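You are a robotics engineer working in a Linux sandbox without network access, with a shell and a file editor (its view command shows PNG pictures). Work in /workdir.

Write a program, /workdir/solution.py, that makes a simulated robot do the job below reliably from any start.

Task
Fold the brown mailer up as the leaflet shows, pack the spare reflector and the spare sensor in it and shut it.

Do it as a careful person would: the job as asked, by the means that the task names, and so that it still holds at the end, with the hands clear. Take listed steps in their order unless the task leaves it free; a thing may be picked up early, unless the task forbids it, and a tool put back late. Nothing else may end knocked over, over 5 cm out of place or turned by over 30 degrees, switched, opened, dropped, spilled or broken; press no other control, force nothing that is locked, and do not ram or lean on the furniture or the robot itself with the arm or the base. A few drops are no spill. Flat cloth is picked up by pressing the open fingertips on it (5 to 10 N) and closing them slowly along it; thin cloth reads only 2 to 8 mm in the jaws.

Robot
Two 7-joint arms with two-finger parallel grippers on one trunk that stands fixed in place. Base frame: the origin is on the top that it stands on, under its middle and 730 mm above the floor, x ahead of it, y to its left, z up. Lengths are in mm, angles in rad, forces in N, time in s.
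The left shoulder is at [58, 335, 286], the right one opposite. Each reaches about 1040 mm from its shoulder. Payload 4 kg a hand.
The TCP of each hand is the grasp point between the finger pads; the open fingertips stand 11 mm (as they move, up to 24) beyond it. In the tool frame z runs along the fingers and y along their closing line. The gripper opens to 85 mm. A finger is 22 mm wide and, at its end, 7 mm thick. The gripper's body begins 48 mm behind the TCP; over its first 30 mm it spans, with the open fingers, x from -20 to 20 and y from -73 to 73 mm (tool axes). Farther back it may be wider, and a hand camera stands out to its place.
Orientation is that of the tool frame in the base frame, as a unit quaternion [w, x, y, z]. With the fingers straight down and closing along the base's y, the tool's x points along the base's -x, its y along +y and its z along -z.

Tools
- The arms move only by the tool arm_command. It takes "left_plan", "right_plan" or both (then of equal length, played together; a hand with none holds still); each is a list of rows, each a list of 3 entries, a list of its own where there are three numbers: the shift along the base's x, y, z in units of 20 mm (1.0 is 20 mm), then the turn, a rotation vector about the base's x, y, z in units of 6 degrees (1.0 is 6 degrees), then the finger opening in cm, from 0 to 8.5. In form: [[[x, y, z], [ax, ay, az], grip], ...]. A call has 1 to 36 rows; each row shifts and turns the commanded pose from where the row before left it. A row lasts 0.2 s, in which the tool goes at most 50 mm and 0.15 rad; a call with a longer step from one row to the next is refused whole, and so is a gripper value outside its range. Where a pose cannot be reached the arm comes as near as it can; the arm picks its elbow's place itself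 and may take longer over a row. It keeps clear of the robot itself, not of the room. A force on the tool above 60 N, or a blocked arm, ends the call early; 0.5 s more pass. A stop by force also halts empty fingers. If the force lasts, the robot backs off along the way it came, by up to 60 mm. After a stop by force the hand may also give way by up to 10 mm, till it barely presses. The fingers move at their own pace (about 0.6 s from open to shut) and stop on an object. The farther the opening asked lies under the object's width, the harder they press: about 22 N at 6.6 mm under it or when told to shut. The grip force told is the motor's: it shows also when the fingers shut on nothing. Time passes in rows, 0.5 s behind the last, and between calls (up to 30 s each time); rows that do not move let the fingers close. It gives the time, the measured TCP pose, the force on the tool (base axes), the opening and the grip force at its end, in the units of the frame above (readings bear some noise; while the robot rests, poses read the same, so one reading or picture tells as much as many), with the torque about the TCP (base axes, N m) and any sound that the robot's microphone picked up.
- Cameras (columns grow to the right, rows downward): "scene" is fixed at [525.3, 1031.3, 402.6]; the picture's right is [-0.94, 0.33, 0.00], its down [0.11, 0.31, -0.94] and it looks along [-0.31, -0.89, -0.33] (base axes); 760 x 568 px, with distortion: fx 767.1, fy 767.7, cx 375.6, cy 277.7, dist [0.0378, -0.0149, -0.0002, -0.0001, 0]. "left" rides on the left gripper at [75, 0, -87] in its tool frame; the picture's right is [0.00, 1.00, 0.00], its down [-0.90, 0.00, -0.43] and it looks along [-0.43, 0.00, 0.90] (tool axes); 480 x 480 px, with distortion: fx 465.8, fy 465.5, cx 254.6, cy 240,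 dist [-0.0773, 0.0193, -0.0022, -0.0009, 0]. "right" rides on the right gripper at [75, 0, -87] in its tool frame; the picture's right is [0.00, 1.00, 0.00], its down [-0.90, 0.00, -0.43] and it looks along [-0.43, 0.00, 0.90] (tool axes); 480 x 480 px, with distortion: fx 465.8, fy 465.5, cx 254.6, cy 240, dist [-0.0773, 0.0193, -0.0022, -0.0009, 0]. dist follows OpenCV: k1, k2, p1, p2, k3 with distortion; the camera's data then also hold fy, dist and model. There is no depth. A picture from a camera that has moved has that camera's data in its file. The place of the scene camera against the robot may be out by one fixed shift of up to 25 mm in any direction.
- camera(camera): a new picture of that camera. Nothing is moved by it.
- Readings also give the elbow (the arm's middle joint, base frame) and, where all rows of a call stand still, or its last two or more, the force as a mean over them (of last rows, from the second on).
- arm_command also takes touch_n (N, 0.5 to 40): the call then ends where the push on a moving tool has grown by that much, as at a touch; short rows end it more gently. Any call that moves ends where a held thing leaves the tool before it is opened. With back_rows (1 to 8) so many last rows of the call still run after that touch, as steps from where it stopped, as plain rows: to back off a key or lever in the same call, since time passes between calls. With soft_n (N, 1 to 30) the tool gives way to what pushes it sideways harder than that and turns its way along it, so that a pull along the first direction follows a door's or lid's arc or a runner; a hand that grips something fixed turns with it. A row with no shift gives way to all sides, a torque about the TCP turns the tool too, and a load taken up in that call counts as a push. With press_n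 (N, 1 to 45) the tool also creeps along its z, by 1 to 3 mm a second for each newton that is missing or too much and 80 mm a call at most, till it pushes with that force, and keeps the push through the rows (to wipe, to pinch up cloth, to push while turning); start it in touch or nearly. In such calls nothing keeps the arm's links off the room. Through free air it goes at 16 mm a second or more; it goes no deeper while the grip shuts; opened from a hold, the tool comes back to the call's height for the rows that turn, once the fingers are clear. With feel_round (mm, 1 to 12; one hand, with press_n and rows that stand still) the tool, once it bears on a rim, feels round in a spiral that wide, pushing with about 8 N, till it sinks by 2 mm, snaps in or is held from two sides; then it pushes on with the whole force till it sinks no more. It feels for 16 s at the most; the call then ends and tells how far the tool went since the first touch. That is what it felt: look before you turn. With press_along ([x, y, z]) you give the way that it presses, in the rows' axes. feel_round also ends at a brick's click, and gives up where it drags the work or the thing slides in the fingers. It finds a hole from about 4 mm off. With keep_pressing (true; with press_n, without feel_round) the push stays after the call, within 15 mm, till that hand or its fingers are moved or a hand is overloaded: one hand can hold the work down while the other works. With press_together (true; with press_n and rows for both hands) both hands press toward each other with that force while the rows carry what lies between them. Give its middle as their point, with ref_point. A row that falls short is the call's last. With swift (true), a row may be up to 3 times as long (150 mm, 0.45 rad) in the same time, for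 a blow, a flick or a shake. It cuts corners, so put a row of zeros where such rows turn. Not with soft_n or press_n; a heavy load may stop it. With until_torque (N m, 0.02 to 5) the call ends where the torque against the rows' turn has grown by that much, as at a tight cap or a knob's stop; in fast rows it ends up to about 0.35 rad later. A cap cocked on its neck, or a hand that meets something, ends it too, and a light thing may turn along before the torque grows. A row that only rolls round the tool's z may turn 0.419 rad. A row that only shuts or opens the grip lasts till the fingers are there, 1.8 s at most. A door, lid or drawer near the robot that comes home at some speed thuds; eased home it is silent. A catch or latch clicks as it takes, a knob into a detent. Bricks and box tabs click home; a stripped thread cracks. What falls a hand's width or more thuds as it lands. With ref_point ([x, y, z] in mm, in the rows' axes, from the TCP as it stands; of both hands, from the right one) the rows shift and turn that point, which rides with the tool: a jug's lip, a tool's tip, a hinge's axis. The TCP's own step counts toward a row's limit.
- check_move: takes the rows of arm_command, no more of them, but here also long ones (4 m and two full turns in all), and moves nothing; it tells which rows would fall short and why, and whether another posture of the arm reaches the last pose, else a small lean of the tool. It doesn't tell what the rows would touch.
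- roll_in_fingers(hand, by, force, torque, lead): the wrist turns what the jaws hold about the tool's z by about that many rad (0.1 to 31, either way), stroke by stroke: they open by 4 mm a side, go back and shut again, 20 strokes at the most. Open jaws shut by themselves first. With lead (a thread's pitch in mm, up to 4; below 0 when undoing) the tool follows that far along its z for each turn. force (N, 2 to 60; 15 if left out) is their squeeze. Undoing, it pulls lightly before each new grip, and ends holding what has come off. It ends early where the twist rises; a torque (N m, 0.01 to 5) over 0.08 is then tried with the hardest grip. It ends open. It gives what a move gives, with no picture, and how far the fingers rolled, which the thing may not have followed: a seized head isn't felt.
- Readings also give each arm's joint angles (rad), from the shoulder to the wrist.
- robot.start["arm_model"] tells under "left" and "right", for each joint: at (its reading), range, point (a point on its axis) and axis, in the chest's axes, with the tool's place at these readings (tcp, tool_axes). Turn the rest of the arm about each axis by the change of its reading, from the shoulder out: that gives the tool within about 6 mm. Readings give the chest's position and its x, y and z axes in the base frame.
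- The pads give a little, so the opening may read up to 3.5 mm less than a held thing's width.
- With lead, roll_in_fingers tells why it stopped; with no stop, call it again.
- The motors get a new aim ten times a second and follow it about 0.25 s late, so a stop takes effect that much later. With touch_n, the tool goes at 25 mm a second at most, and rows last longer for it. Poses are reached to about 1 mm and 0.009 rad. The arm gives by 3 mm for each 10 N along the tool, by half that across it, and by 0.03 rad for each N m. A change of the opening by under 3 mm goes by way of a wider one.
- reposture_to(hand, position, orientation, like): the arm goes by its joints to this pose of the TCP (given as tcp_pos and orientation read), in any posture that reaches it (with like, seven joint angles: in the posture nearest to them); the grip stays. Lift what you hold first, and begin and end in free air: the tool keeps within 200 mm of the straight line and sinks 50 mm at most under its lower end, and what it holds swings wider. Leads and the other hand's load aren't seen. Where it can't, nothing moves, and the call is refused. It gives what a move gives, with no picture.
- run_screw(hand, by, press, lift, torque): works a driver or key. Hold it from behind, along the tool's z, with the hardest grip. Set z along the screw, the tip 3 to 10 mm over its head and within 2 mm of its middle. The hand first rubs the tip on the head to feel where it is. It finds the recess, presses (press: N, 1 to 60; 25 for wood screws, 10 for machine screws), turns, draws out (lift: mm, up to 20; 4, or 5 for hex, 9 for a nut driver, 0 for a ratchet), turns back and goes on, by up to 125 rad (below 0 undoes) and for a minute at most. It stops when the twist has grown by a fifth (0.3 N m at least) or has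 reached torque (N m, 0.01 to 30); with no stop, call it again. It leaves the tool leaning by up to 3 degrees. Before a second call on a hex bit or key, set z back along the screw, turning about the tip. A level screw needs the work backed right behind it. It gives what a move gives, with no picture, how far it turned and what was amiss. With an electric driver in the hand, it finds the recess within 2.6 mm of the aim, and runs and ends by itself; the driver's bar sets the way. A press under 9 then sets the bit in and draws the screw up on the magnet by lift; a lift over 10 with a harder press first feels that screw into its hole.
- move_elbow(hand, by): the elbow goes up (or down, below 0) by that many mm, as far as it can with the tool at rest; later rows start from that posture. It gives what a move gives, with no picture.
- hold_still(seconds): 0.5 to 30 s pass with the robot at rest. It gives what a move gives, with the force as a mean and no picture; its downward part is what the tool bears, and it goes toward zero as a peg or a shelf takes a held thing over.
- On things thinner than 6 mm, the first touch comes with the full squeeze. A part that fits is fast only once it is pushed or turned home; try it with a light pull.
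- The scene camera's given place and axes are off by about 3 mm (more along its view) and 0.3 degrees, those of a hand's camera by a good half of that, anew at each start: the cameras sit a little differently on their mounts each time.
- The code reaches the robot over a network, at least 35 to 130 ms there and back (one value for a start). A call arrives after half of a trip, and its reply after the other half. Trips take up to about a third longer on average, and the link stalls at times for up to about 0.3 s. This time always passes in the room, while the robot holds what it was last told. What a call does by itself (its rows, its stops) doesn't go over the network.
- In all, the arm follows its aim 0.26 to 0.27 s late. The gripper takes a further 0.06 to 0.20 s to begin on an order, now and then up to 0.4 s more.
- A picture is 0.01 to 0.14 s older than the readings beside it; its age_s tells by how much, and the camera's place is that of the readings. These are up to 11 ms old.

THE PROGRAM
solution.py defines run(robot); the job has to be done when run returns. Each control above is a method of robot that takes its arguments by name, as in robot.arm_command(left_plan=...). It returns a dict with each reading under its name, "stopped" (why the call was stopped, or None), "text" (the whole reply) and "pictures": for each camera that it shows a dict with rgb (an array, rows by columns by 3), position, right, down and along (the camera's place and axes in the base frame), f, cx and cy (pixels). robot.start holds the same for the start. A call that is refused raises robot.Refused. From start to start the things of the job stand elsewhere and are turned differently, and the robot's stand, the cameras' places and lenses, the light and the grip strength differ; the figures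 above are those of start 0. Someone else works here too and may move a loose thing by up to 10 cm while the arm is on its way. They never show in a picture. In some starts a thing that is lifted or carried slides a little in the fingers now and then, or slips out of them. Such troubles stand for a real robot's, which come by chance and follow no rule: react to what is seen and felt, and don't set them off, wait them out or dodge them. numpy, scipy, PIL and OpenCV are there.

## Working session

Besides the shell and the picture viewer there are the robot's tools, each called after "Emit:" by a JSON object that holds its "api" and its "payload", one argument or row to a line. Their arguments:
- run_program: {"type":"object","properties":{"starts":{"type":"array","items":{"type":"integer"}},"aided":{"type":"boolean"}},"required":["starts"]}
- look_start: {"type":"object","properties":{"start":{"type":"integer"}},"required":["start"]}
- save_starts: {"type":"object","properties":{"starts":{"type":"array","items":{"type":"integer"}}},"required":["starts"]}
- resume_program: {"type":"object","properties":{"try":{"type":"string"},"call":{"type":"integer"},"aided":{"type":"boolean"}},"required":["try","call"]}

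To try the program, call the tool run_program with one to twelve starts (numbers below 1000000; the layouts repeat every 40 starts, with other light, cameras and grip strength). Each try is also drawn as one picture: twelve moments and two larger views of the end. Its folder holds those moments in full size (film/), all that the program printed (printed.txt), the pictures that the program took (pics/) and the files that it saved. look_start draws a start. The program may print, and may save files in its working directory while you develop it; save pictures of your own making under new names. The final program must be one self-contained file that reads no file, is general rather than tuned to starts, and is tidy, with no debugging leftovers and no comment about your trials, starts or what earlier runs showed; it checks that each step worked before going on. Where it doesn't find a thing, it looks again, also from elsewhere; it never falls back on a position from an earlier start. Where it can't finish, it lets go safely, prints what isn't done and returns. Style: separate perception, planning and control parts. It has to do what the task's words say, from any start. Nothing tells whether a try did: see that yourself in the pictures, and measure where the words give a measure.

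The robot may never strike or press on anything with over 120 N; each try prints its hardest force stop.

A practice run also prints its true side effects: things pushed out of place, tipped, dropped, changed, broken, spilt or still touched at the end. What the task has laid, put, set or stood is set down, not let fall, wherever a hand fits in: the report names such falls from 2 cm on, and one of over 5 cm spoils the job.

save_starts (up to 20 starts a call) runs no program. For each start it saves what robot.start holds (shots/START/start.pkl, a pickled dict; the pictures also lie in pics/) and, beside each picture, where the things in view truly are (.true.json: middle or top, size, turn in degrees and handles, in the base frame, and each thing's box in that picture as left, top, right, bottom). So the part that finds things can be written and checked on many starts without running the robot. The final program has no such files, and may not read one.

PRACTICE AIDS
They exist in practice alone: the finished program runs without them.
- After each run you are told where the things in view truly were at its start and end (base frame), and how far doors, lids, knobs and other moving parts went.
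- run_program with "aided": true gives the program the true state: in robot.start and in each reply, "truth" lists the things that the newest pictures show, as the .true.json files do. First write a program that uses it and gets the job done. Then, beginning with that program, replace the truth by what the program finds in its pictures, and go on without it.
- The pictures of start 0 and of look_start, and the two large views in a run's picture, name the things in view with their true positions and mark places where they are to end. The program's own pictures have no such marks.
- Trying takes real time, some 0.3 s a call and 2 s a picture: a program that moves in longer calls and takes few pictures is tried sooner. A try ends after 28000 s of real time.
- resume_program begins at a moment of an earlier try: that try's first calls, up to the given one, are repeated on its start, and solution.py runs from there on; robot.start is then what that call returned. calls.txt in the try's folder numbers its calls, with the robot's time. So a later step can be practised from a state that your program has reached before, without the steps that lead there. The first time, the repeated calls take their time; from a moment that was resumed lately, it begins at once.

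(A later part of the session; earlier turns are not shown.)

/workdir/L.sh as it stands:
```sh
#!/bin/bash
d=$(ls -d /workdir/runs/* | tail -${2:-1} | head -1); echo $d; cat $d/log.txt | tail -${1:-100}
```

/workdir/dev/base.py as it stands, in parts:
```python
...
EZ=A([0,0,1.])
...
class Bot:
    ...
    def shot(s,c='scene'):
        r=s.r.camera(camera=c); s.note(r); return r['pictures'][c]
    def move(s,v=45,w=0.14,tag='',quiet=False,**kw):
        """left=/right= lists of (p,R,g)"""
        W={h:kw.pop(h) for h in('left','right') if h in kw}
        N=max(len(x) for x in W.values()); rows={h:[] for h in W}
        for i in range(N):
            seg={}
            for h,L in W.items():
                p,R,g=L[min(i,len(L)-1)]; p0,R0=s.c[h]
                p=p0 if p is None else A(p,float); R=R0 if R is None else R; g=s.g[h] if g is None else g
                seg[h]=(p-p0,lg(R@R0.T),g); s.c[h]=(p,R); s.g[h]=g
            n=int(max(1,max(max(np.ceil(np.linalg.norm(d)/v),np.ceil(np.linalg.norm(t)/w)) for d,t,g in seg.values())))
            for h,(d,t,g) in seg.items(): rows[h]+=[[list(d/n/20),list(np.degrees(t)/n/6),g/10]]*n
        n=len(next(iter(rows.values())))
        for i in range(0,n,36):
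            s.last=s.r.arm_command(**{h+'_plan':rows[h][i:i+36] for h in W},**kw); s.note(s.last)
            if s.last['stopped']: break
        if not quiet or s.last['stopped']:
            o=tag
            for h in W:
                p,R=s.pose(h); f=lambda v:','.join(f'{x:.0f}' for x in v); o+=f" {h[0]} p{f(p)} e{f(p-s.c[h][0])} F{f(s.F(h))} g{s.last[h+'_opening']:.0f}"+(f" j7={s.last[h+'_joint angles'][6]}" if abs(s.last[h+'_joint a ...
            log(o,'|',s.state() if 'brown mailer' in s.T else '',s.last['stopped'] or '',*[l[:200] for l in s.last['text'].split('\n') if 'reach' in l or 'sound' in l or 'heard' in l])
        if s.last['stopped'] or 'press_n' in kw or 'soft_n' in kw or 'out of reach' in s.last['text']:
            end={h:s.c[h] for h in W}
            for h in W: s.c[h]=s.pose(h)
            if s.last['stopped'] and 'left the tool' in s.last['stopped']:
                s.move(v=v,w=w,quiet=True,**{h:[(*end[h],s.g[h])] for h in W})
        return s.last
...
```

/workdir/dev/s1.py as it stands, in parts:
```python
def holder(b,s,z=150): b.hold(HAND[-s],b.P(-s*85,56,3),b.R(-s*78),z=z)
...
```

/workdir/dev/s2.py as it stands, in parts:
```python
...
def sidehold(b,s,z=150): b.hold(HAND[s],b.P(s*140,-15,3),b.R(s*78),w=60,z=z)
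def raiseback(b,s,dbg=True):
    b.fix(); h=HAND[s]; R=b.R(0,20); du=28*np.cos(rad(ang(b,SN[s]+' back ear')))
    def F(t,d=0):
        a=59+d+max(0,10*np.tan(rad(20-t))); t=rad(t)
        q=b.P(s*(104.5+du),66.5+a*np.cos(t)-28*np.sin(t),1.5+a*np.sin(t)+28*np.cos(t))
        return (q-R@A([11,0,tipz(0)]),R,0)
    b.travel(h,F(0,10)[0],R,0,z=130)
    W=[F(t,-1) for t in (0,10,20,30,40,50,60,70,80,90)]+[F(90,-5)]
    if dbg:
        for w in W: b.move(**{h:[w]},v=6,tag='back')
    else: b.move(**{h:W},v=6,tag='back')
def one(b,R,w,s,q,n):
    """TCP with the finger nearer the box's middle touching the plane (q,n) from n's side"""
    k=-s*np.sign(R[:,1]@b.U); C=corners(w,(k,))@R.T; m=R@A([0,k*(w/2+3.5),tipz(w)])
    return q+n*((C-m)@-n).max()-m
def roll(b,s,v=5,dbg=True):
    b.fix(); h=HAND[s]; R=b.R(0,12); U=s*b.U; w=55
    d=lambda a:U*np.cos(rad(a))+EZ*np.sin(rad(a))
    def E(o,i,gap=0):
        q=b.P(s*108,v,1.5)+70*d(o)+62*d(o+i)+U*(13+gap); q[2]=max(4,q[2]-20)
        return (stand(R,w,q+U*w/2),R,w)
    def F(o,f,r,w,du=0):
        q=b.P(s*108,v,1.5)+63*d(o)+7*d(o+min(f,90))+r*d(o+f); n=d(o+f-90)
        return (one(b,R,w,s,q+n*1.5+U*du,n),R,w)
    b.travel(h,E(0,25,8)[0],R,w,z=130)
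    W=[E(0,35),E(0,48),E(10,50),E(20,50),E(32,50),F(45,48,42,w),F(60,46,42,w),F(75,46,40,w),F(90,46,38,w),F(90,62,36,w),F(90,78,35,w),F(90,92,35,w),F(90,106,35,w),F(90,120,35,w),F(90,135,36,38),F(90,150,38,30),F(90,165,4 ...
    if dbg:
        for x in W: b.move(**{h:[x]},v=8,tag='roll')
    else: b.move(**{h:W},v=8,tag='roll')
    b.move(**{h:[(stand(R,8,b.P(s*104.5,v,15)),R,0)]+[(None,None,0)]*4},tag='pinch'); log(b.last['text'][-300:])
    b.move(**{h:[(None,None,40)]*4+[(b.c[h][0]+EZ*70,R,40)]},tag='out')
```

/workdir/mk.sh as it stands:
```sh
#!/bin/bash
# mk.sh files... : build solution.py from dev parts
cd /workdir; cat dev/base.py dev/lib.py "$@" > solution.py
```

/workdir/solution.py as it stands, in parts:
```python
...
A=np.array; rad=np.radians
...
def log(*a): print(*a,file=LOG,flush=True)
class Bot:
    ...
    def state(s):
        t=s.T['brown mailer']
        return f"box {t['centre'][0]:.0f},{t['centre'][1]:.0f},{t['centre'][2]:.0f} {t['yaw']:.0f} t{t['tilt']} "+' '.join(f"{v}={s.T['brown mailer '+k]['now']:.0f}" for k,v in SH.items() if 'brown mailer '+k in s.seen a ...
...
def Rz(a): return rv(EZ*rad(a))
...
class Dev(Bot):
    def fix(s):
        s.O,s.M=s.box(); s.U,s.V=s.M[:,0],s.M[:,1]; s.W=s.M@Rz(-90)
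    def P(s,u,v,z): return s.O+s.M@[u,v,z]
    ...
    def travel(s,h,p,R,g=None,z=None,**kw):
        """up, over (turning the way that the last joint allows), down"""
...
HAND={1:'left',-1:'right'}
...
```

View /workdir/runs/022_start14/film.png

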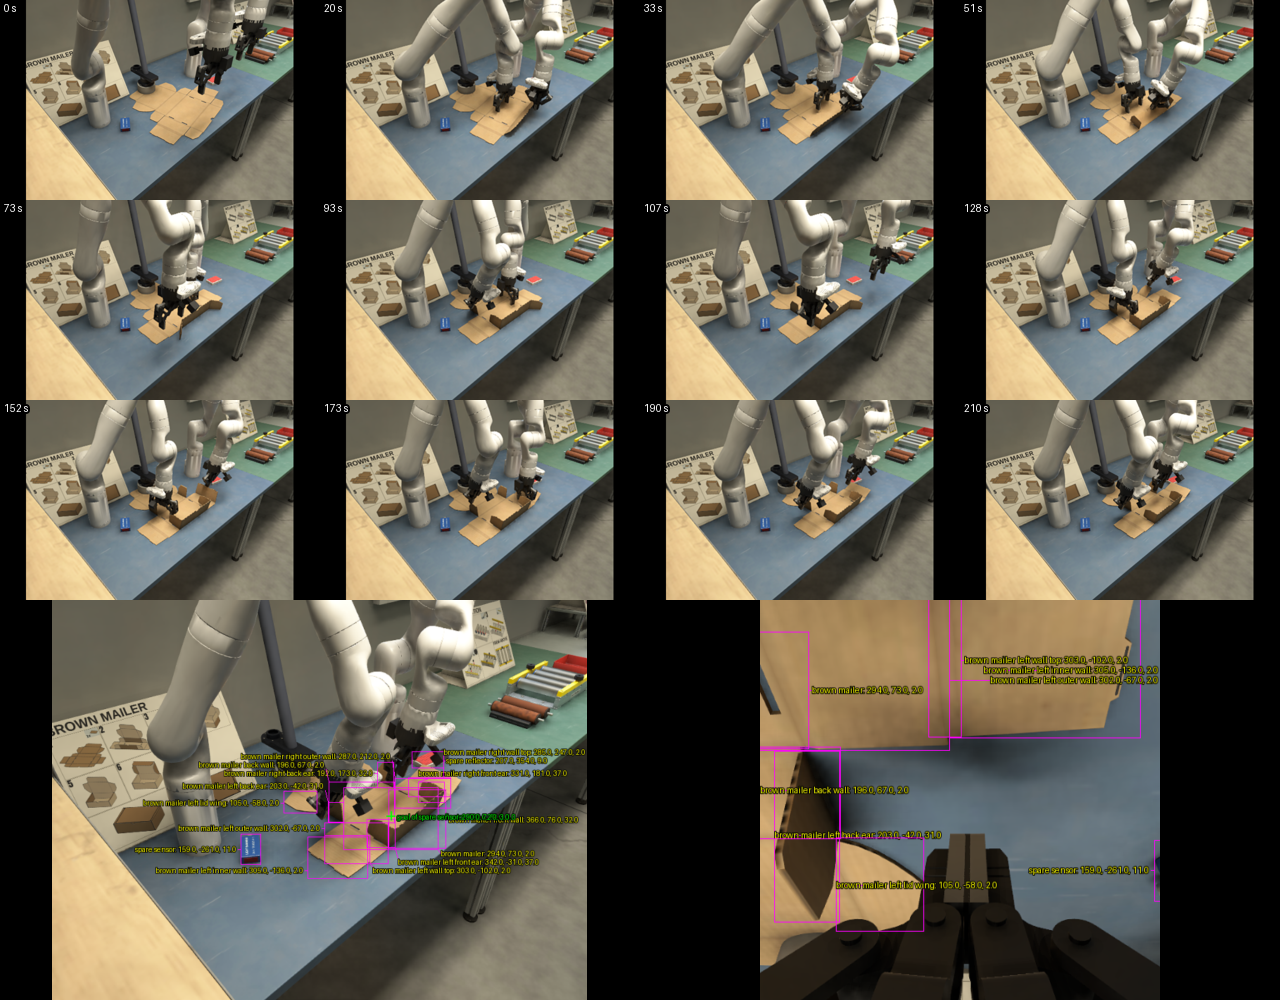

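```bash
cd /workdir && sed -n 12,24p runs/022_start14/log.txt | cut -c1-150
```

```text
back r p238,-112,81 e-0,2,-1 F-0,0,-0 g0 | box 282,-5,2 92 t0 F=80 lfe=87 rfe=87 lbe=80 rbe=89 rT=1 rI=31 
 l p289,137,51 e18,-140,21 F0,1,1 g63 | box 282,-4,2 92 t0 F=80 lfe=87 rfe=87 lbe=80 rbe=89 rT=1 rI=31 stopped in row 3 (left hand): the held thing le
roll l p272,264,39 e0,0,-0 F1,1,0 g55 | box 294,73,2 93 t0 lfe=87 rfe=87 lbe=80 rbe=89 rO=-1 rT=-2 rI=19 
roll l p271,255,50 e-1,-0,1 F0,0,-1 g55 | box 294,73,2 93 t0 lfe=87 rfe=87 lbe=80 rbe=89 rT=-1 rI=22 
roll l p272,243,69 e-1,0,0 F0,0,0 g55 | box 294,73,2 93 t0 F=80 lfe=87 rfe=87 lbe=80 rbe=89 rT=-1 rI=22 
roll l p272,230,86 e-0,-0,0 F-0,0,1 g55 | box 294,73,2 93 t0 F=80 lfe=87 rfe=87 lbe=80 rbe=89 rT=-1 rI=22 
roll l p274,212,102 e0,1,0 F-0,1,0 g55 | box 294,73,2 93 t0 F=80 lfe=87 rfe=87 lbe=80 rbe=89 rT=-1 rI=22 
roll l p275,187,116 e0,0,0 F1,-0,-0 g55 | box 294,73,2 93 t0 F=80 lfe=87 rfe=87 lbe=80 rbe=89 rT=-1 rI=22 
roll l p276,161,125 e1,0,-0 F1,-0,-0 g55 | box 294,73,2 93 t0 F=80 lfe=87 rfe=87 lbe=80 rbe=89 rT=-1 rI=22 
roll l p276,132,126 e-1,-0,-0 F0,0,0 g55 | box 294,73,2 93 t0 F=80 lfe=87 rfe=87 lbe=80 rbe=89 rT=-1 
roll l p276,105,119 e-1,-0,-0 F0,0,-0 g55 | box 294,73,2 93 t0 F=80 lfe=87 rfe=87 lbe=80 rbe=89 rT=-1 
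roll l p276,98,108 e-1,-0,-0 F-0,0,0 g55 | box 294,73,2 93 t0 F=80 lfe=87 rfe=87 lbe=80 rbe=89 rT=-1 
roll l p276,94,96 e-2,-0,-1 F-0,0,1 g55 | box 294,73,2 93 t0 F=80 lfe=87 rfe=87 lbe=80 rbe=89 rT=-1 
```

```bash
cd /workdir && python - <<'E'
import re
s=open('dev/base.py').read()
s=s.replace("N=max(len(x) for x in W.values()); rows={h:[] for h in W}","N=max(len(x) for x in W.values()); rows={h:[] for h in W}; done=[]; full={h:[] for h in W}")
s=s.replace("s.c[h]=(p,R); s.g[h]=g\n","s.c[h]=(p,R); s.g[h]=g; full[h].append((p,R,g))\n")
s=s.replace("        n=len(next(iter(rows.values())))\n","            done+=[i]*n\n        n=len(next(iter(rows.values())))\n")
s=s.replace("s.move(v=v,w=w,quiet=True,**{h:[(*end[h],s.g[h])] for h in W})","k=done[min(n-1,i+int(s.last['stopped'].split('row ')[1].split()[0].strip(':'))-1)]; s.move(v=v,w=w,quiet=quiet,tag=tag,**{h:full[h][k:] for h in W})")
s=s.replace("if not quiet or s.last['stopped']:","if (not quiet or s.last['stopped']) and 'left the tool' not in (s.last['stopped'] or ''):")
open('dev/base.py','w').write(s)
s=open('dev/s2.py').read()
a=s.index('def raiseback'); e=s.index('def one(')
s=s[:a]+'''def earpose(b,s,t,a,bb,lean,dz=0):
    t=rad(t); return b.P(s*104.5,66.5+a*np.cos(t)-bb*np.sin(t),1.5+a*np.sin(t)+bb*np.cos(t)+dz),b.R(180,lean)
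def stroke(b,s,t0,t1,a,bb,l0,dz):
    b.fix(); h=HAND[s]; p,R=earpose(b,s,t0,a,bb,l0)
    b.travel(h,p-R[:,2]*45,R,45,z=150)
    b.move(**{h:[(p,R,45)]+[(p,R,0)]*4},v=15,tag='pinch')
    return [(*earpose(b,s,t,a,bb,l0+t-t0,-dz*(t-t0)/(t1-t0)),0) for t in np.linspace(t0,t1,9)[1:]]
def raiseback(b,s):
    """hand s starts, the other one ends and holds"""
    h=HAND[s]; W=stroke(b,s,0,47,30,54,0,1.5); b.move(**{h:W[:4]},v=8,tag='s1'); b.move(**{h:W[4:]},v=8,tag='s1')
    W=stroke(b,-s,47,89,50,45,-3,4)
    p,R=b.c[h]; b.move(**{h:[(p,R,40)]*3+[(p-R[:,2]*45+EZ*15,R,40)]},tag='open')
    b.move(**{HAND[-s]:W[:4]},v=8,tag='s2'); b.move(**{HAND[-s]:W[4:]},v=8,tag='s2')
'''+s[e:]
s=s.replace("def roll(b,s,v=5","def roll(b,s,v=30").replace("R=b.R(0,12); U=","R=b.R(0,17); U=")
open('dev/s2.py','w').write(s)
E
cat > dev/m.py <<'E'
def run(robot):
    b=Dev(robot); b.shot(); b.fix(); b.c['right'][0][2]-=11; b.g['left']=0
    b.travel('right',b.P(-200,20,170),b.R(180),z=170)
    raiseback(b,1); b.shot(); b.travel('left',b.P(260,0,170),b.R(0),z=170); roll(b,1); b.shot()
E
./mk.sh dev/s1.py dev/s2.py dev/m.py && python dev/fake.py solution.py
```

```text
calls 35
```

Emit:
{"api": "resume_program", "payload": {
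  "try": "021_start14",
  "call": 66,
  "aided": true
}}

```text
start 14: the program ran to its end; ended at 223 s after 36 calls; force stops 0; side effects: mailer flap is still touched; mailer left back ear is still touched; picture: runs/023_start14/film.png
truly, at the start (base frame, mm): brown mailer middle [279.0, 33.0, 2.0], turned 102.0 degrees; spare reflector middle [207.0, 354.0, 9.0], turned 82.0 degrees; brown mailer inside top [275.0, 32.0, 3.0], turned 102.0 degrees; spare sensor middle [159.0, -261.0, 11.0], turned 146.0 degrees; brown mailer left front ear middle [401.0, -79.0, 2.0], turned to -0.0 degrees (shut 90.0, open 0.0); brown mailer right front ear middle [346.0, 185.0, 2.0], turned to -0.0 degrees (shut 90.0, open 0.0); brown mailer left wall top middle [315.0, -138.0, 2.0], turned to 0.0 degrees (shut 90.0, open 0.0); brown mailer left outer wall middle [307.0, -104.0, 2.0], turned to 0.0 degrees (shut 90.0, open 0.0); brown mailer left inner wall middle [321.0, -172.0, 2.0], turned to 0.0 degrees (shut 90.0, open 0.0); brown mailer front wall middle [375.0, 53.0, 2.0], turned to 0.0 degrees (shut 90.0, open 0.0); brown mailer right outer wall middle [251.0, 170.0, 2.0], turned to 0.0 degrees (shut 90.0, open 0.0); brown mailer right wall top middle [244.0, 204.0, 2.0], turned to 0.0 degrees (shut 90.0, open 0.0); brown mailer right inner wall middle [237.0, 238.0, 2.0], turned to 0.0 degrees (shut 90.0, open 0.0); brown mailer left back ear middle [212.0, -118.0, 2.0], turned to 0.0 degrees (shut 90.0, open 0.0); brown mailer right back ear middle [157.0, 146.0, 2.0], turned to 0.0 degrees (shut 90.0, open 0.0); brown mailer back wall middle [183.0, 13.0, 2.0], turned to -0.0 degrees (shut 90.0, open 0.0)
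truly, at the end (base frame, mm): brown mailer middle [330.0, -3.0, 2.0], turned 92.0 degrees; spare reflector middle [207.0, 354.0, 9.0], turned 82.0 degrees; brown mailer inside top [326.0, -3.0, 3.0], turned 92.0 degrees; spare sensor middle [159.0, -261.0, 11.0], turned 146.0 degrees; brown mailer left back ear middle [244.0, -111.0, 37.0], turned to 89.8 degrees (shut 90.0, open 0.0); brown mailer left outer wall middle [335.0, -143.0, 2.0], turned to 0.4 degrees (shut 90.0, open 0.0); brown mailer right back ear middle [238.0, 99.0, 37.0], turned to 88.9 degrees (shut 90.0, open 0.0); brown mailer left front ear middle [376.0, -108.0, 37.0], turned to 87.2 degrees (shut 90.0, open 0.0); brown mailer right front ear middle [369.0, 105.0, 37.0], turned to 86.9 degrees (shut 90.0, open 0.0); brown mailer left wall top middle [336.0, -178.0, 2.0], turned to 0.0 degrees (shut 90.0, open 0.0); brown mailer right outer wall middle [326.0, 136.0, 8.0], turned to 11.1 degrees (shut 90.0, open 0.0); brown mailer right wall top middle [325.0, 170.0, 14.0], turned to -0.9 degrees (shut 90.0, open 0.0); brown mailer back wall middle [233.0, -6.0, 9.0], turned to 12.8 degrees (shut 90.0, open 0.0); brown mailer right inner wall middle [324.0, 196.0, 36.0], turned to 32.2 degrees (shut 90.0, open 0.0); brown mailer left inner wall middle [337.0, -212.0, 2.0], turned to -0.0 degrees (shut 90.0, open 0.0); brown mailer left lid wing middle [140.0, -130.0, 21.0], turned to 0.1 degrees (shut 90.0, open 0.0)
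truly, parts that move: brown mailer left front ear turns from 90 (shut) to 0 (open) degrees: -0 at the start, -0 to 87.4 on the way, 87.2 at the end; brown mailer right front ear turns from 90 (shut) to 0 (open) degrees: -0 at the start, -0 to 87.2 on the way, 86.9 at the end; brown mailer left wall top turns from 90 (shut) to 0 (open) degrees: 0 at the start, 0 to 0 on the way, 0 at the end; brown mailer left outer wall turns from 90 (shut) to 0 (open) degrees: 0 at the start, 0 to 0.4 on the way, 0.4 at the end; brown mailer left inner wall turns from 90 (shut) to 0 (open) degrees: 0 at the start, 0 to 0 on the way, -0 at the end; brown mailer front wall turns from 90 (shut) to 0 (open) degrees: 0 at the start, 0 to 80 on the way, 80 at the end; brown mailer right outer wall turns from 90 (shut) to 0 (open) degrees: 0 at the start, 0 to 31 on the way, 11.1 at the end; brown mailer right wall top turns from 90 (shut) to 0 (open) degrees: 0 at the start, -0.9 to 10.8 on the way, -0.9 at the end
```

```bash
cd /workdir && ./L.sh 50 | cut -c1-200
```

```text
/workdir/runs/023_start14
pinch l p179,100,55 e0,1,-0 F-1,0,0 g3 | box 277,-3,2 91 t0 lfe=87 rfe=87 rbe=90 rO=1 rT=1 rI=31 
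s1 l p204,100,62 e1,-0,-0 F-0,-0,0 g3 | box 286,-5,3 90 t1 B=10 Lid=-7 lfe=87 rfe=87 lbe=77 rbe=90 rT=1 rI=31 
s1 l p229,100,58 e2,-1,-1 F-0,-0,0 g3 | box 304,-5,4 91 t2 B=10 Lid=-8 rfe=87 lbe=77 rbe=90 rT=1 rI=31 
pinch r p238,-111,68 e-0,-1,-0 F2,2,-1 g3 | box 305,-5,4 91 t2 B=9 lfe=87 rfe=87 lbe=89 rbe=89 rT=1 rI=31 
open l p263,101,105 e2,-1,0 F-0,-0,-0 g40 | box 304,-6,4 91 t2 B=9 lfe=87 rfe=87 lbe=90 rbe=89 rT=1 rI=31 
s2 r p263,-110,63 e1,0,0 F-1,1,4 g3 j7=2.766 | box 322,-3,2 92 t0 B=11 lfe=87 rfe=87 lbe=90 rbe=89 rT=1 rI=31 
s2 r p278,-110,56 e-5,-0,8 F-9,0,23 g3 j7=2.805 | box 327,-3,2 92 t0 B=15 lfe=87 rfe=87 lbe=90 rbe=89 rT=1 rI=31 
roll l p294,266,40 e0,1,1 F0,4,2 g55 | box 328,-3,2 92 t0 F=80 B=14 lfe=87 lbe=90 rbe=89 rT=1 rI=36 
roll l p294,256,51 e0,0,1 F1,3,2 g55 | box 328,-3,2 92 t0 F=80 B=14 lfe=87 lbe=90 rbe=89 rT=3 rI=46 
roll l p294,244,70 e0,-1,0 F0,2,-0 g55 | box 328,-3,2 92 t0 B=14 lfe=87 rfe=87 lbe=90 rbe=89 rO=7 rT=6 rI=50 
roll l p295,231,86 e1,-0,0 F-2,1,0 g55 | box 328,-3,2 92 t0 B=14 lfe=87 rfe=87 lbe=90 rbe=89 rO=12 rT=8 rI=54 
roll l p297,211,102 e2,-1,0 F-1,1,-1 g55 | box 329,-3,2 92 t0 B=14 lfe=87 rfe=87 lbe=90 rbe=89 rO=20 rT=10 rI=60 
roll l p298,187,115 e2,-1,1 F-0,1,0 g55 | box 329,-3,2 92 t0 B=14 lfe=87 rfe=87 lbe=90 rbe=89 rO=31 rT=11 rI=63 
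roll l p298,161,126 e1,-1,1 F0,0,0 g55 | box 329,-3,2 92 t0 B=14 lfe=87 rfe=87 lbe=90 rbe=89 rO=11 rT=-1 rI=32 
roll l p299,132,125 e1,-1,-1 F1,1,-1 g55 | box 329,-3,2 92 t0 B=13 lfe=87 rfe=87 lbe=90 rbe=89 rO=11 rT=-1 rI=32 
roll l p300,106,120 e0,-1,1 F1,1,-1 g55 | box 329,-3,2 92 t0 B=13 lfe=87 rfe=87 lbe=90 rbe=89 rO=11 rT=-1 rI=32 
roll l p299,99,109 e0,-1,0 F-0,0,0 g55 | box 330,-3,2 92 t0 B=13 lfe=87 rfe=87 lbe=90 rbe=89 rO=11 rT=-1 rI=32 
roll l p299,94,98 e-0,-1,1 F-0,0,-1 g55 | box 330,-3,2 92 t0 B=13 lfe=87 rfe=87 lbe=90 rbe=89 rO=11 rT=-1 rI=32 
roll l p300,92,87 e0,-1,0 F0,0,-0 g55 | box 330,-3,2 92 t0 B=13 lfe=87 rfe=87 lbe=90 rbe=89 rO=11 rT=-1 rI=32 
roll l p299,92,80 e-1,-1,0 F0,0,-0 g55 | box 330,-3,2 92 t0 B=13 lfe=87 rfe=87 lbe=90 rbe=89 rO=11 rT=-1 rI=32 
roll l p299,94,72 e-0,-0,0 F0,-0,-0 g55 | box 330,-3,2 92 t0 F=80 B=13 lfe=87 rfe=87 lbe=90 rbe=89 rO=11 rT=-1 rI=32 
roll l p300,89,66 e-0,-1,1 F0,-0,-0 g38 | box 330,-3,2 92 t0 F=80 B=13 lfe=87 rfe=87 lbe=90 rbe=89 rO=11 rT=-1 rI=32 
roll l p301,91,56 e0,-1,-1 F-0,-0,-0 g30 | box 330,-3,2 92 t0 F=80 B=13 lfe=87 rfe=87 lbe=90 rbe=89 rO=11 rT=-1 rI=32 
roll l p301,95,48 e1,-1,-0 F0,-0,0 g22 | box 330,-3,2 92 t0 F=80 B=13 lfe=87 rfe=87 lbe=90 rbe=89 rO=11 rT=-1 rI=32 
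roll l p301,97,40 e1,-0,-1 F-1,0,0 g17 | box 330,-3,2 92 t0 F=80 B=13 lfe=87 rfe=87 lbe=90 rbe=89 rO=11 rT=-1 rI=32 
pinch l p302,99,41 e1,-2,-1 F0,0,0 g0 | box 330,-3,2 92 t0 F=80 B=13 lfe=87 rfe=87 lbe=90 rbe=89 rO=11 rT=-1 rI=32 
ger_force: 23.4
right_joint angles: [0.394, 0.853, -0.141, 1.765, -0.229, 1.157, 2.803]
right_elbow: [353.7, -214.8, 564.3]
left joints allow a turn about the tool's z of: [4.887, -3.491]
chest position: [-0.1, 0.1, 285.9]
chest axes: [[1.0, 0.0, 0.0002], [0.0, 1.0, -0.0001], [-0.0002, 0.0001, 1.0]]
out l p301,100,111 e0,-1,-0 F-1,-1,0 g40 | box 330,-3,2 92 t0 B=13 lfe=87 rfe=87 lbe=90 rbe=89 rO=11 rT=-1 rI=32 
```

```bash
cd /workdir
python - <<'E'
s=open('dev/s2.py').read()
a=s.index('def stroke'); e=s.index('def one(')
s=s[:a]+'''def grab(b,sides,t,a,bb,l):
    for s in sides:
        p,R=earpose(b,s,t,a,bb,l); b.travel(HAND[s],p-R[:,2]*45,R,45,z=max(120,b.c[HAND[s]][0][2]))
    b.move(**{HAND[s]:[(*earpose(b,s,t,a,bb,l),45)]+[(None,None,0)]*4 for s in sides},v=15,tag='pinch')
def stroke(b,sides,t0,t1,a,bb,l0,dz):
    T=np.linspace(t0,t1,9)[1:]
    for TT in (T[:3],T[3:6],T[6:]):
        b.move(**{HAND[s]:[(*earpose(b,s,t,a,bb,l0+t-t0,-dz*(t-t0)/(t1-t0)),0) for t in TT] for s in sides},v=8,tag='stroke')
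def letgo(b,s):
    h=HAND[s]; p,R=b.c[h]; b.move(**{h:[(p,R,40)]*3+[(p-R[:,2]*45+EZ*15,R,40)]},tag='open')
def raiseback(b,s):
    """the hand of side -s ends holding"""
    b.fix(); grab(b,(1,-1),0,25,54,0); stroke(b,(1,-1),0,48,25,54,0,1.5)
    letgo(b,-s); grab(b,(-s,),46,50,45,-3); letgo(b,s); stroke(b,(-s,),46,89,50,45,-3,3)
'''+s[e:]
s=s.replace("q[2]=max(4,q[2]-20)","q[2]=max(4,q[2]-25)")
s=s.replace("W=[E(0,35),E(0,48),E(10,50),E(20,50),E(32,50),F(45,48,42,w),F(60,46,42,w),F(75,46,40,w),F(90,46,38,w),F(90,62,36,w),F(90,78,35,w)","W=[E(0,35),E(2,50),E(10,60),E(18,68),F(30,72,35,w),F(45,72,35,w),F(60,72,35,w),F(75,72,35,w),F(90,72,35,w)")
open('dev/s2.py','w').write(s)
E
./mk.sh dev/s1.py dev/s2.py dev/m.py && python dev/fake.py solution.py
```

```text
calls 37
```

Emit:
{"api": "resume_program", "payload": {
  "try": "021_start14",
  "call": 66,
  "aided": true
}}

```text
start 14: the program ran to its end; ended at 252 s after 51 calls; force stops 0; side effects: mailer flap is still touched; mailer left back ear is still touched; mailer right inner is still touched; picture: runs/024_start14/film.png
truly, at the start (base frame, mm): brown mailer middle [279.0, 33.0, 2.0], turned 102.0 degrees; spare reflector middle [207.0, 354.0, 9.0], turned 82.0 degrees; brown mailer inside top [275.0, 32.0, 3.0], turned 102.0 degrees; spare sensor middle [159.0, -261.0, 11.0], turned 146.0 degrees; brown mailer left front ear middle [401.0, -79.0, 2.0], turned to -0.0 degrees (shut 90.0, open 0.0); brown mailer right front ear middle [346.0, 185.0, 2.0], turned to -0.0 degrees (shut 90.0, open 0.0); brown mailer left wall top middle [315.0, -138.0, 2.0], turned to 0.0 degrees (shut 90.0, open 0.0); brown mailer left outer wall middle [307.0, -104.0, 2.0], turned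 to 0.0 degrees (shut 90.0, open 0.0); brown mailer left inner wall middle [321.0, -172.0, 2.0], turned to 0.0 degrees (shut 90.0, open 0.0); brown mailer front wall middle [375.0, 53.0, 2.0], turned to 0.0 degrees (shut 90.0, open 0.0); brown mailer right outer wall middle [251.0, 170.0, 2.0], turned to 0.0 degrees (shut 90.0, open 0.0); brown mailer right wall top middle [244.0, 204.0, 2.0], turned to 0.0 degrees (shut 90.0, open 0.0); brown mailer right inner wall middle [237.0, 238.0, 2.0], turned to 0.0 degrees (shut 90.0, open 0.0); brown mailer left back ear middle [212.0, -118.0, 2.0], turned to 0.0 degrees (shut 90.0, open 0.0); brown mailer right back ear middle [157.0, 146.0, 2.0], turned to 0.0 degrees (shut 90.0, open 0.0); brown mailer back wall middle [183.0, 13.0, 2.0], turned to -0.0 degrees (shut 90.0, open 0.0)
truly, at the end (base frame, mm): brown mailer middle [297.0, 5.0, 2.0], turned 93.0 degrees; spare reflector middle [207.0, 354.0, 9.0], turned 82.0 degrees; spare sensor middle [159.0, -261.0, 11.0], turned 146.0 degrees; brown mailer left back ear middle [247.0, -104.0, 43.0], turned to 87.8 degrees (shut 90.0, open 0.0); brown mailer right inner wall middle [292.0, 94.0, 83.0], turned to 70.2 degrees (shut 90.0, open 0.0); brown mailer right wall top middle [290.0, 123.0, 67.0], turned to 5.3 degrees (shut 90.0, open 0.0); brown mailer right back ear middle [235.0, 107.0, 43.0], turned to 89.2 degrees (shut 90.0, open 0.0); brown mailer left outer wall middle [305.0, -135.0, 2.0], turned to 0.5 degrees (shut 90.0, open 0.0); brown mailer right outer wall middle [290.0, 118.0, 33.0], turned to 81.4 degrees (shut 90.0, open 0.0); brown mailer left front ear middle [346.0, -99.0, 37.0], turned to 87.1 degrees (shut 90.0, open 0.0); brown mailer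 right front ear middle [334.0, 114.0, 37.0], turned to 87.3 degrees (shut 90.0, open 0.0); brown mailer left wall top middle [307.0, -170.0, 2.0], turned to 0.0 degrees (shut 90.0, open 0.0); brown mailer back wall middle [215.0, 0.0, 29.0], turned to 59.8 degrees (shut 90.0, open 0.0); brown mailer left lid wing middle [140.0, -125.0, 44.0], turned to 0.1 degrees (shut 90.0, open 0.0); brown mailer left inner wall middle [309.0, -204.0, 2.0], turned to -0.0 degrees (shut 90.0, open 0.0); brown mailer right lid wing middle [127.0, 116.0, 44.0], turned to 0.1 degrees (shut 90.0, open 0.0)
truly, parts that move: brown mailer left front ear turns from 90 (shut) to 0 (open) degrees: -0 at the start, -0 to 87.4 on the way, 87.1 at the end; brown mailer right front ear turns from 90 (shut) to 0 (open) degrees: -0 at the start, -0 to 128.6 on the way, 87.3 at the end; brown mailer left wall top turns from 90 (shut) to 0 (open) degrees: 0 at the start, 0 to 0 on the way, 0 at the end; brown mailer left outer wall turns from 90 (shut) to 0 (open) degrees: 0 at the start, 0 to 0.5 on the way, 0.5 at the end; brown mailer left inner wall turns from 90 (shut) to 0 (open) degrees: 0 at the start, 0 to 0 on the way, -0 at the end; brown mailer front wall turns from 90 (shut) to 0 (open) degrees: 0 at the start, 0 to 80 on the way, 80 at the end; brown mailer right outer wall turns from 90 (shut) to 0 (open) degrees: 0 at the start, 0 to 95.5 on the way, 81.4 at the end; brown mailer right wall top turns from 90 (shut) to 0 (open) degrees: 0 at the start, 0 to 12.1 on the way, 5.3 at the end
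```

```bash
cd /workdir && ./L.sh 50 | cut -c1-220
```

```text
/workdir/runs/024_start14
pinch l p184,100,55 e0,0,-1 F-0,0,-0 g3 r p189,-109,57 e2,0,1 F1,-0,-0 g3 | box 278,-3,2 91 t0 lfe=87 rfe=87 lbe=90 rbe=90 rO=1 rT=1 rI=31 
stroke l p202,100,61 e-0,-0,1 F-1,2,1 g3 r p208,-109,62 e2,-0,2 F3,-2,0 g3 j7=2.648 | box 279,-3,2 91 t0 B=17 lfe=87 rfe=87 lbe=90 rbe=90 rT=1 rI=31 
stroke l p220,100,60 e-0,-0,1 F-2,2,3 g3 r p226,-109,60 e2,-1,2 F2,-3,-0 g3 j7=2.791 | box 279,-4,2 91 t0 B=34 lfe=87 rfe=87 lbe=90 rbe=90 rT=1 rI=31 
stroke l p232,100,57 e0,-0,2 F-1,2,6 g3 r p237,-109,57 e1,-1,2 F1,-1,1 g3 j7=2.803 | box 279,-4,2 91 t0 B=46 lfe=87 rfe=87 lbe=90 rbe=90 rT=1 rI=31 
open r p271,-109,102 e2,-1,2 F-0,0,-0 g40 j7=2.768 | box 279,-4,2 91 t0 B=45 lfe=87 rfe=87 lbe=89 rbe=90 rT=1 rI=31 
pinch r p209,-109,69 e-1,-1,-0 F-1,-2,0 g3 | box 280,-4,2 91 t0 B=45 lfe=87 rfe=87 lbe=91 rbe=90 rT=1 rI=31 
open l p268,101,99 e2,-0,-1 F-0,-0,-0 g40 | box 281,-2,2 91 t0 B=43 lfe=87 rfe=87 lbe=90 rbe=89 rT=1 rI=31 
stroke r p228,-108,68 e-1,-0,2 F-2,-1,6 g3 | box 291,-1,2 92 t0 B=42 lfe=87 rfe=87 lbe=90 rbe=89 rT=1 rI=31 
stroke r p242,-108,65 e-4,0,7 F-6,-1,22 g3 | box 295,0,2 92 t0 B=49 lfe=87 rfe=87 lbe=89 rbe=89 rT=1 rI=31 
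stroke r p252,-107,60 e-4,1,11 F-5,-1,26 g3 j7=2.648 | box 295,0,2 92 t0 B=56 lfe=87 rfe=87 lbe=89 rbe=89 rT=1 rI=31 
roll l p260,270,36 e-1,2,1 F-1,2,1 g54 | box 295,0,2 92 t0 F=80 B=56 Lid=-66 lfe=87 lbe=89 rT=1 rI=36 
roll l p262,257,50 e-0,1,-0 F-1,1,1 g55 | box 295,0,2 92 t0 B=56 Lid=-66 lfe=87 lbe=89 rbe=89 rO=1 rT=5 rI=48 
roll l p263,239,70 e1,1,1 F1,2,0 g55 | box 296,0,2 92 t0 B=56 lfe=87 rfe=87 lbe=89 rbe=89 rO=9 rT=8 rI=55 
roll l p263,221,84 e0,2,2 F-1,2,-0 g55 | box 296,0,2 92 t0 B=56 lfe=87 rfe=87 lbe=89 rbe=89 rO=15 rT=10 rI=62 
roll l p265,195,96 e0,1,1 F1,3,0 g55 | box 296,0,2 92 t0 B=56 lfe=87 rfe=87 lbe=90 rbe=89 rO=27 rT=12 rI=68 
roll l p265,172,107 e0,1,0 F0,1,1 g55 | box 296,0,2 92 t0 B=56 lfe=87 rfe=87 lbe=90 rbe=89 rO=42 rT=11 rI=69 
roll l p266,148,111 e0,2,0 F0,2,2 g55 | box 296,0,2 92 t0 B=56 lfe=87 rfe=87 lbe=90 rbe=89 rO=57 rT=11 rI=69 
roll l p268,123,111 e2,1,2 F-1,0,2 g55 | box 297,0,2 92 t0 B=56 lfe=87 rfe=87 lbe=90 rbe=89 rO=74 rT=10 rI=68 
roll l p269,100,103 e2,0,1 F-1,1,4 g55 | box 297,0,2 92 t0 B=57 lfe=87 rfe=90 lbe=90 rbe=101 rO=90 rT=10 rI=68 
roll l p269,93,97 e2,-3,10 F-3,-4,20 g58 | box 297,0,2 92 t0 B=58 lfe=87 rfe=129 lbe=90 rbe=108 rO=95 rT=10 rI=68 
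roll l p269,93,86 e1,-3,7 F-3,-3,13 g60 | box 297,0,2 92 t0 B=58 lfe=87 rfe=99 lbe=90 rbe=99 rO=86 rT=9 rI=76 
roll l p269,98,74 e1,0,3 F-3,-2,6 g62 | box 297,0,2 92 t0 B=58 lfe=87 rfe=87 lbe=90 rbe=91 rO=78 rT=9 rI=78 
roll l p270,94,67 e1,1,2 F-0,-0,7 g56 | box 297,0,2 92 t0 B=59 lfe=87 rfe=88 lbe=90 rbe=97 rO=84 rT=7 rI=79 
roll l p270,92,64 e1,-3,7 F-4,-5,16 g57 | box 297,0,2 92 t0 B=59 lfe=87 rfe=88 lbe=89 rbe=99 rO=86 rT=6 rI=80 
roll l p272,94,54 e3,-5,6 F0,-4,18 g60 | box 298,4,2 92 t0 B=61 lfe=87 rfe=89 lbe=88 rbe=104 rO=88 rT=5 rI=86 
roll l p271,96,49 e2,-4,8 F-0,-4,21 g72 | box 298,4,2 92 t0 B=61 lfe=87 rfe=90 lbe=88 rbe=109 rO=90 rT=5 rI=85 
pinch l p270,98,49 e2,-5,8 F-1,-7,23 g72 | box 298,4,2 92 t0 B=61 lfe=87 rfe=89 lbe=88 rbe=106 rO=88 rT=6 rI=85 
nger_force: 23.5
right_joint angles: [0.272, 0.892, -0.36, 1.791, -0.122, 1.126, 2.651]
right_elbow: [379.8, -248.3, 551.1]
left joints allow a turn about the tool's z of: [5.061, -3.491]
chest position: [-0.2, 0.1, 285.9]
chest axes: [[1.0, 0.0, 0.0002], [0.0, 1.0, 0.0001], [-0.0002, -0.0001, 1.0]]
out l p268,105,110 e-0,1,-1 F1,1,1 g41 | box 297,5,2 93 t0 B=60 lfe=87 rfe=87 lbe=88 rbe=89 rO=80 rT=5 rI=70 
```

View /workdir/runs/024_start14/film.png

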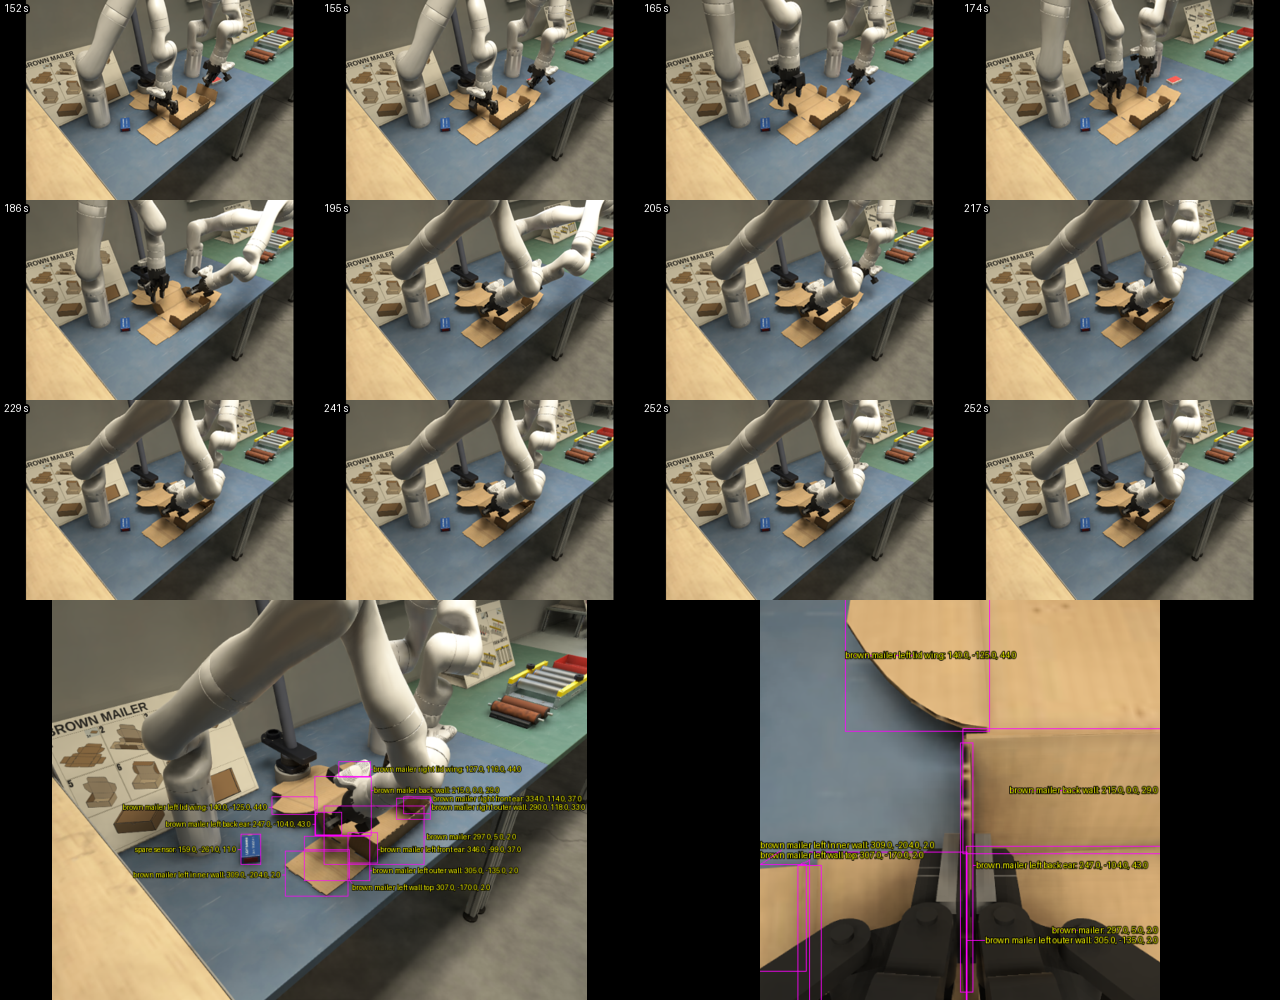

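```bash
cd /workdir
python - <<'E'
s=open('dev/s2.py').read()
a=s.index('def raiseback'); e=s.index('def one(')
s=s[:a]+'''def raiseback(b,s):
    """the hand of side -s ends holding"""
    b.fix(); grab(b,(1,-1),0,25,54,0); O=b.O.copy(); M=b.M.copy()
    def at(x,t,dz):
        b.O=A([x,0,0.]); b.M=Rz(90); b.W=np.eye(3); return {HAND[k]:(*earpose(b,k,t,25,54,t,-dz),0) for k in (1,-1)}
    for L in ([(380,0,0)],[(380,8,0),(380,16,0)],[(375,24,.5),(345,32,1)],[(310,40,1),(280,48,1.5)]):
        Q=[at(*x) for x in L]; b.move(**{h:[q[h] for q in Q] for h in Q[0]},v=12,tag='slide'); b.shot(); log(b.state())
    for k in (-s,s): letgo(b,k); grab(b,(k,),46,50,45,-3)
    stroke(b,(1,-1),46,89,50,45,-3,2.5); letgo(b,s)
'''+s[e:]
open('dev/s2.py','w').write(s)
E
./mk.sh dev/s1.py dev/s2.py dev/m.py && python dev/fake.py solution.py
```

```text
calls 45
```

Emit:
{"api": "resume_program", "payload": {
  "try": "021_start14",
  "call": 66,
  "aided": true
}}

```text
start 14: the program ran to its end; ended at 243 s after 47 calls; force stops 0; side effects: mailer left back ear is still touched; picture: runs/025_start14/film.png
truly, at the start (base frame, mm): brown mailer middle [279.0, 33.0, 2.0], turned 102.0 degrees; spare reflector middle [207.0, 354.0, 9.0], turned 82.0 degrees; brown mailer inside top [275.0, 32.0, 3.0], turned 102.0 degrees; spare sensor middle [159.0, -261.0, 11.0], turned 146.0 degrees; brown mailer left front ear middle [401.0, -79.0, 2.0], turned to -0.0 degrees (shut 90.0, open 0.0); brown mailer right front ear middle [346.0, 185.0, 2.0], turned to -0.0 degrees (shut 90.0, open 0.0); brown mailer left wall top middle [315.0, -138.0, 2.0], turned to 0.0 degrees (shut 90.0, open 0.0); brown mailer left outer wall middle [307.0, -104.0, 2.0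], turned to 0.0 degrees (shut 90.0, open 0.0); brown mailer left inner wall middle [321.0, -172.0, 2.0], turned to 0.0 degrees (shut 90.0, open 0.0); brown mailer front wall middle [375.0, 53.0, 2.0], turned to 0.0 degrees (shut 90.0, open 0.0); brown mailer right outer wall middle [251.0, 170.0, 2.0], turned to 0.0 degrees (shut 90.0, open 0.0); brown mailer right wall top middle [244.0, 204.0, 2.0], turned to 0.0 degrees (shut 90.0, open 0.0); brown mailer right inner wall middle [237.0, 238.0, 2.0], turned to 0.0 degrees (shut 90.0, open 0.0); brown mailer left back ear middle [212.0, -118.0, 2.0], turned to 0.0 degrees (shut 90.0, open 0.0); brown mailer right back ear middle [157.0, 146.0, 2.0], turned to 0.0 degrees (shut 90.0, open 0.0); brown mailer back wall middle [183.0, 13.0, 2.0], turned to -0.0 degrees (shut 90.0, open 0.0)
truly, at the end (base frame, mm): brown mailer middle [278.0, 1.0, 2.0], turned 91.0 degrees; spare reflector middle [207.0, 354.0, 9.0], turned 82.0 degrees; spare sensor middle [159.0, -261.0, 11.0], turned 146.0 degrees; brown mailer left back ear middle [243.0, -104.0, 32.0], turned to 89.5 degrees (shut 90.0, open 0.0); brown mailer right inner wall middle [277.0, 123.0, 72.0], turned to 73.7 degrees (shut 90.0, open 0.0); brown mailer right lid wing middle [210.0, 121.0, 131.0], turned to 0.1 degrees (shut 90.0, open 0.0); brown mailer left front ear middle [321.0, -105.0, 35.0], turned to 87.2 degrees (shut 90.0, open 0.0); brown mailer left outer wall middle [280.0, -139.0, 2.0], turned to 0.2 degrees (shut 90.0, open 0.0); brown mailer right wall top middle [276.0, 149.0, 54.0], turned to 26.7 degrees (shut 90.0, open 0.0); brown mailer right back ear middle [240.0, 106.0, 32.0], turned to 89.2 degrees (shut 90.0, open 0.0);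 brown mailer left wall top middle [281.0, -174.0, 2.0], turned to 0.0 degrees (shut 90.0, open 0.0); brown mailer left lid wing middle [213.0, -120.0, 131.0], turned to 0.1 degrees (shut 90.0, open 0.0); brown mailer right outer wall middle [277.0, 129.0, 26.0], turned to 51.6 degrees (shut 90.0, open 0.0); brown mailer right front ear middle [318.0, 108.0, 35.0], turned to 87.2 degrees (shut 90.0, open 0.0); brown mailer lid middle [211.0, 0.0, 130.0], turned to -0.3 degrees (shut 90.0, open 0.0); brown mailer back wall middle [212.0, 0.0, 33.0], turned to 89.9 degrees (shut 90.0, open 0.0)
truly, parts that move: brown mailer left front ear turns from 90 (shut) to 0 (open) degrees: -0 at the start, -0 to 87.4 on the way, 87.2 at the end; brown mailer right front ear turns from 90 (shut) to 0 (open) degrees: -0 at the start, -0 to 90.3 on the way, 87.2 at the end; brown mailer left wall top turns from 90 (shut) to 0 (open) degrees: 0 at the start, 0 to 0 on the way, 0 at the end; brown mailer left outer wall turns from 90 (shut) to 0 (open) degrees: 0 at the start, 0 to 0.4 on the way, 0.2 at the end; brown mailer left inner wall turns from 90 (shut) to 0 (open) degrees: 0 at the start, 0 to 0 on the way, -0 at the end; brown mailer front wall turns from 90 (shut) to 0 (open) degrees: 0 at the start, 0 to 80 on the way, 80 at the end; brown mailer right outer wall turns from 90 (shut) to 0 (open) degrees: 0 at the start, 0 to 90.5 on the way, 51.6 at the end; brown mailer right wall top turns from 90 (shut) to 0 (open) degrees: 0 at the start, 0 to 57 on the way, 26.7 at the end
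```

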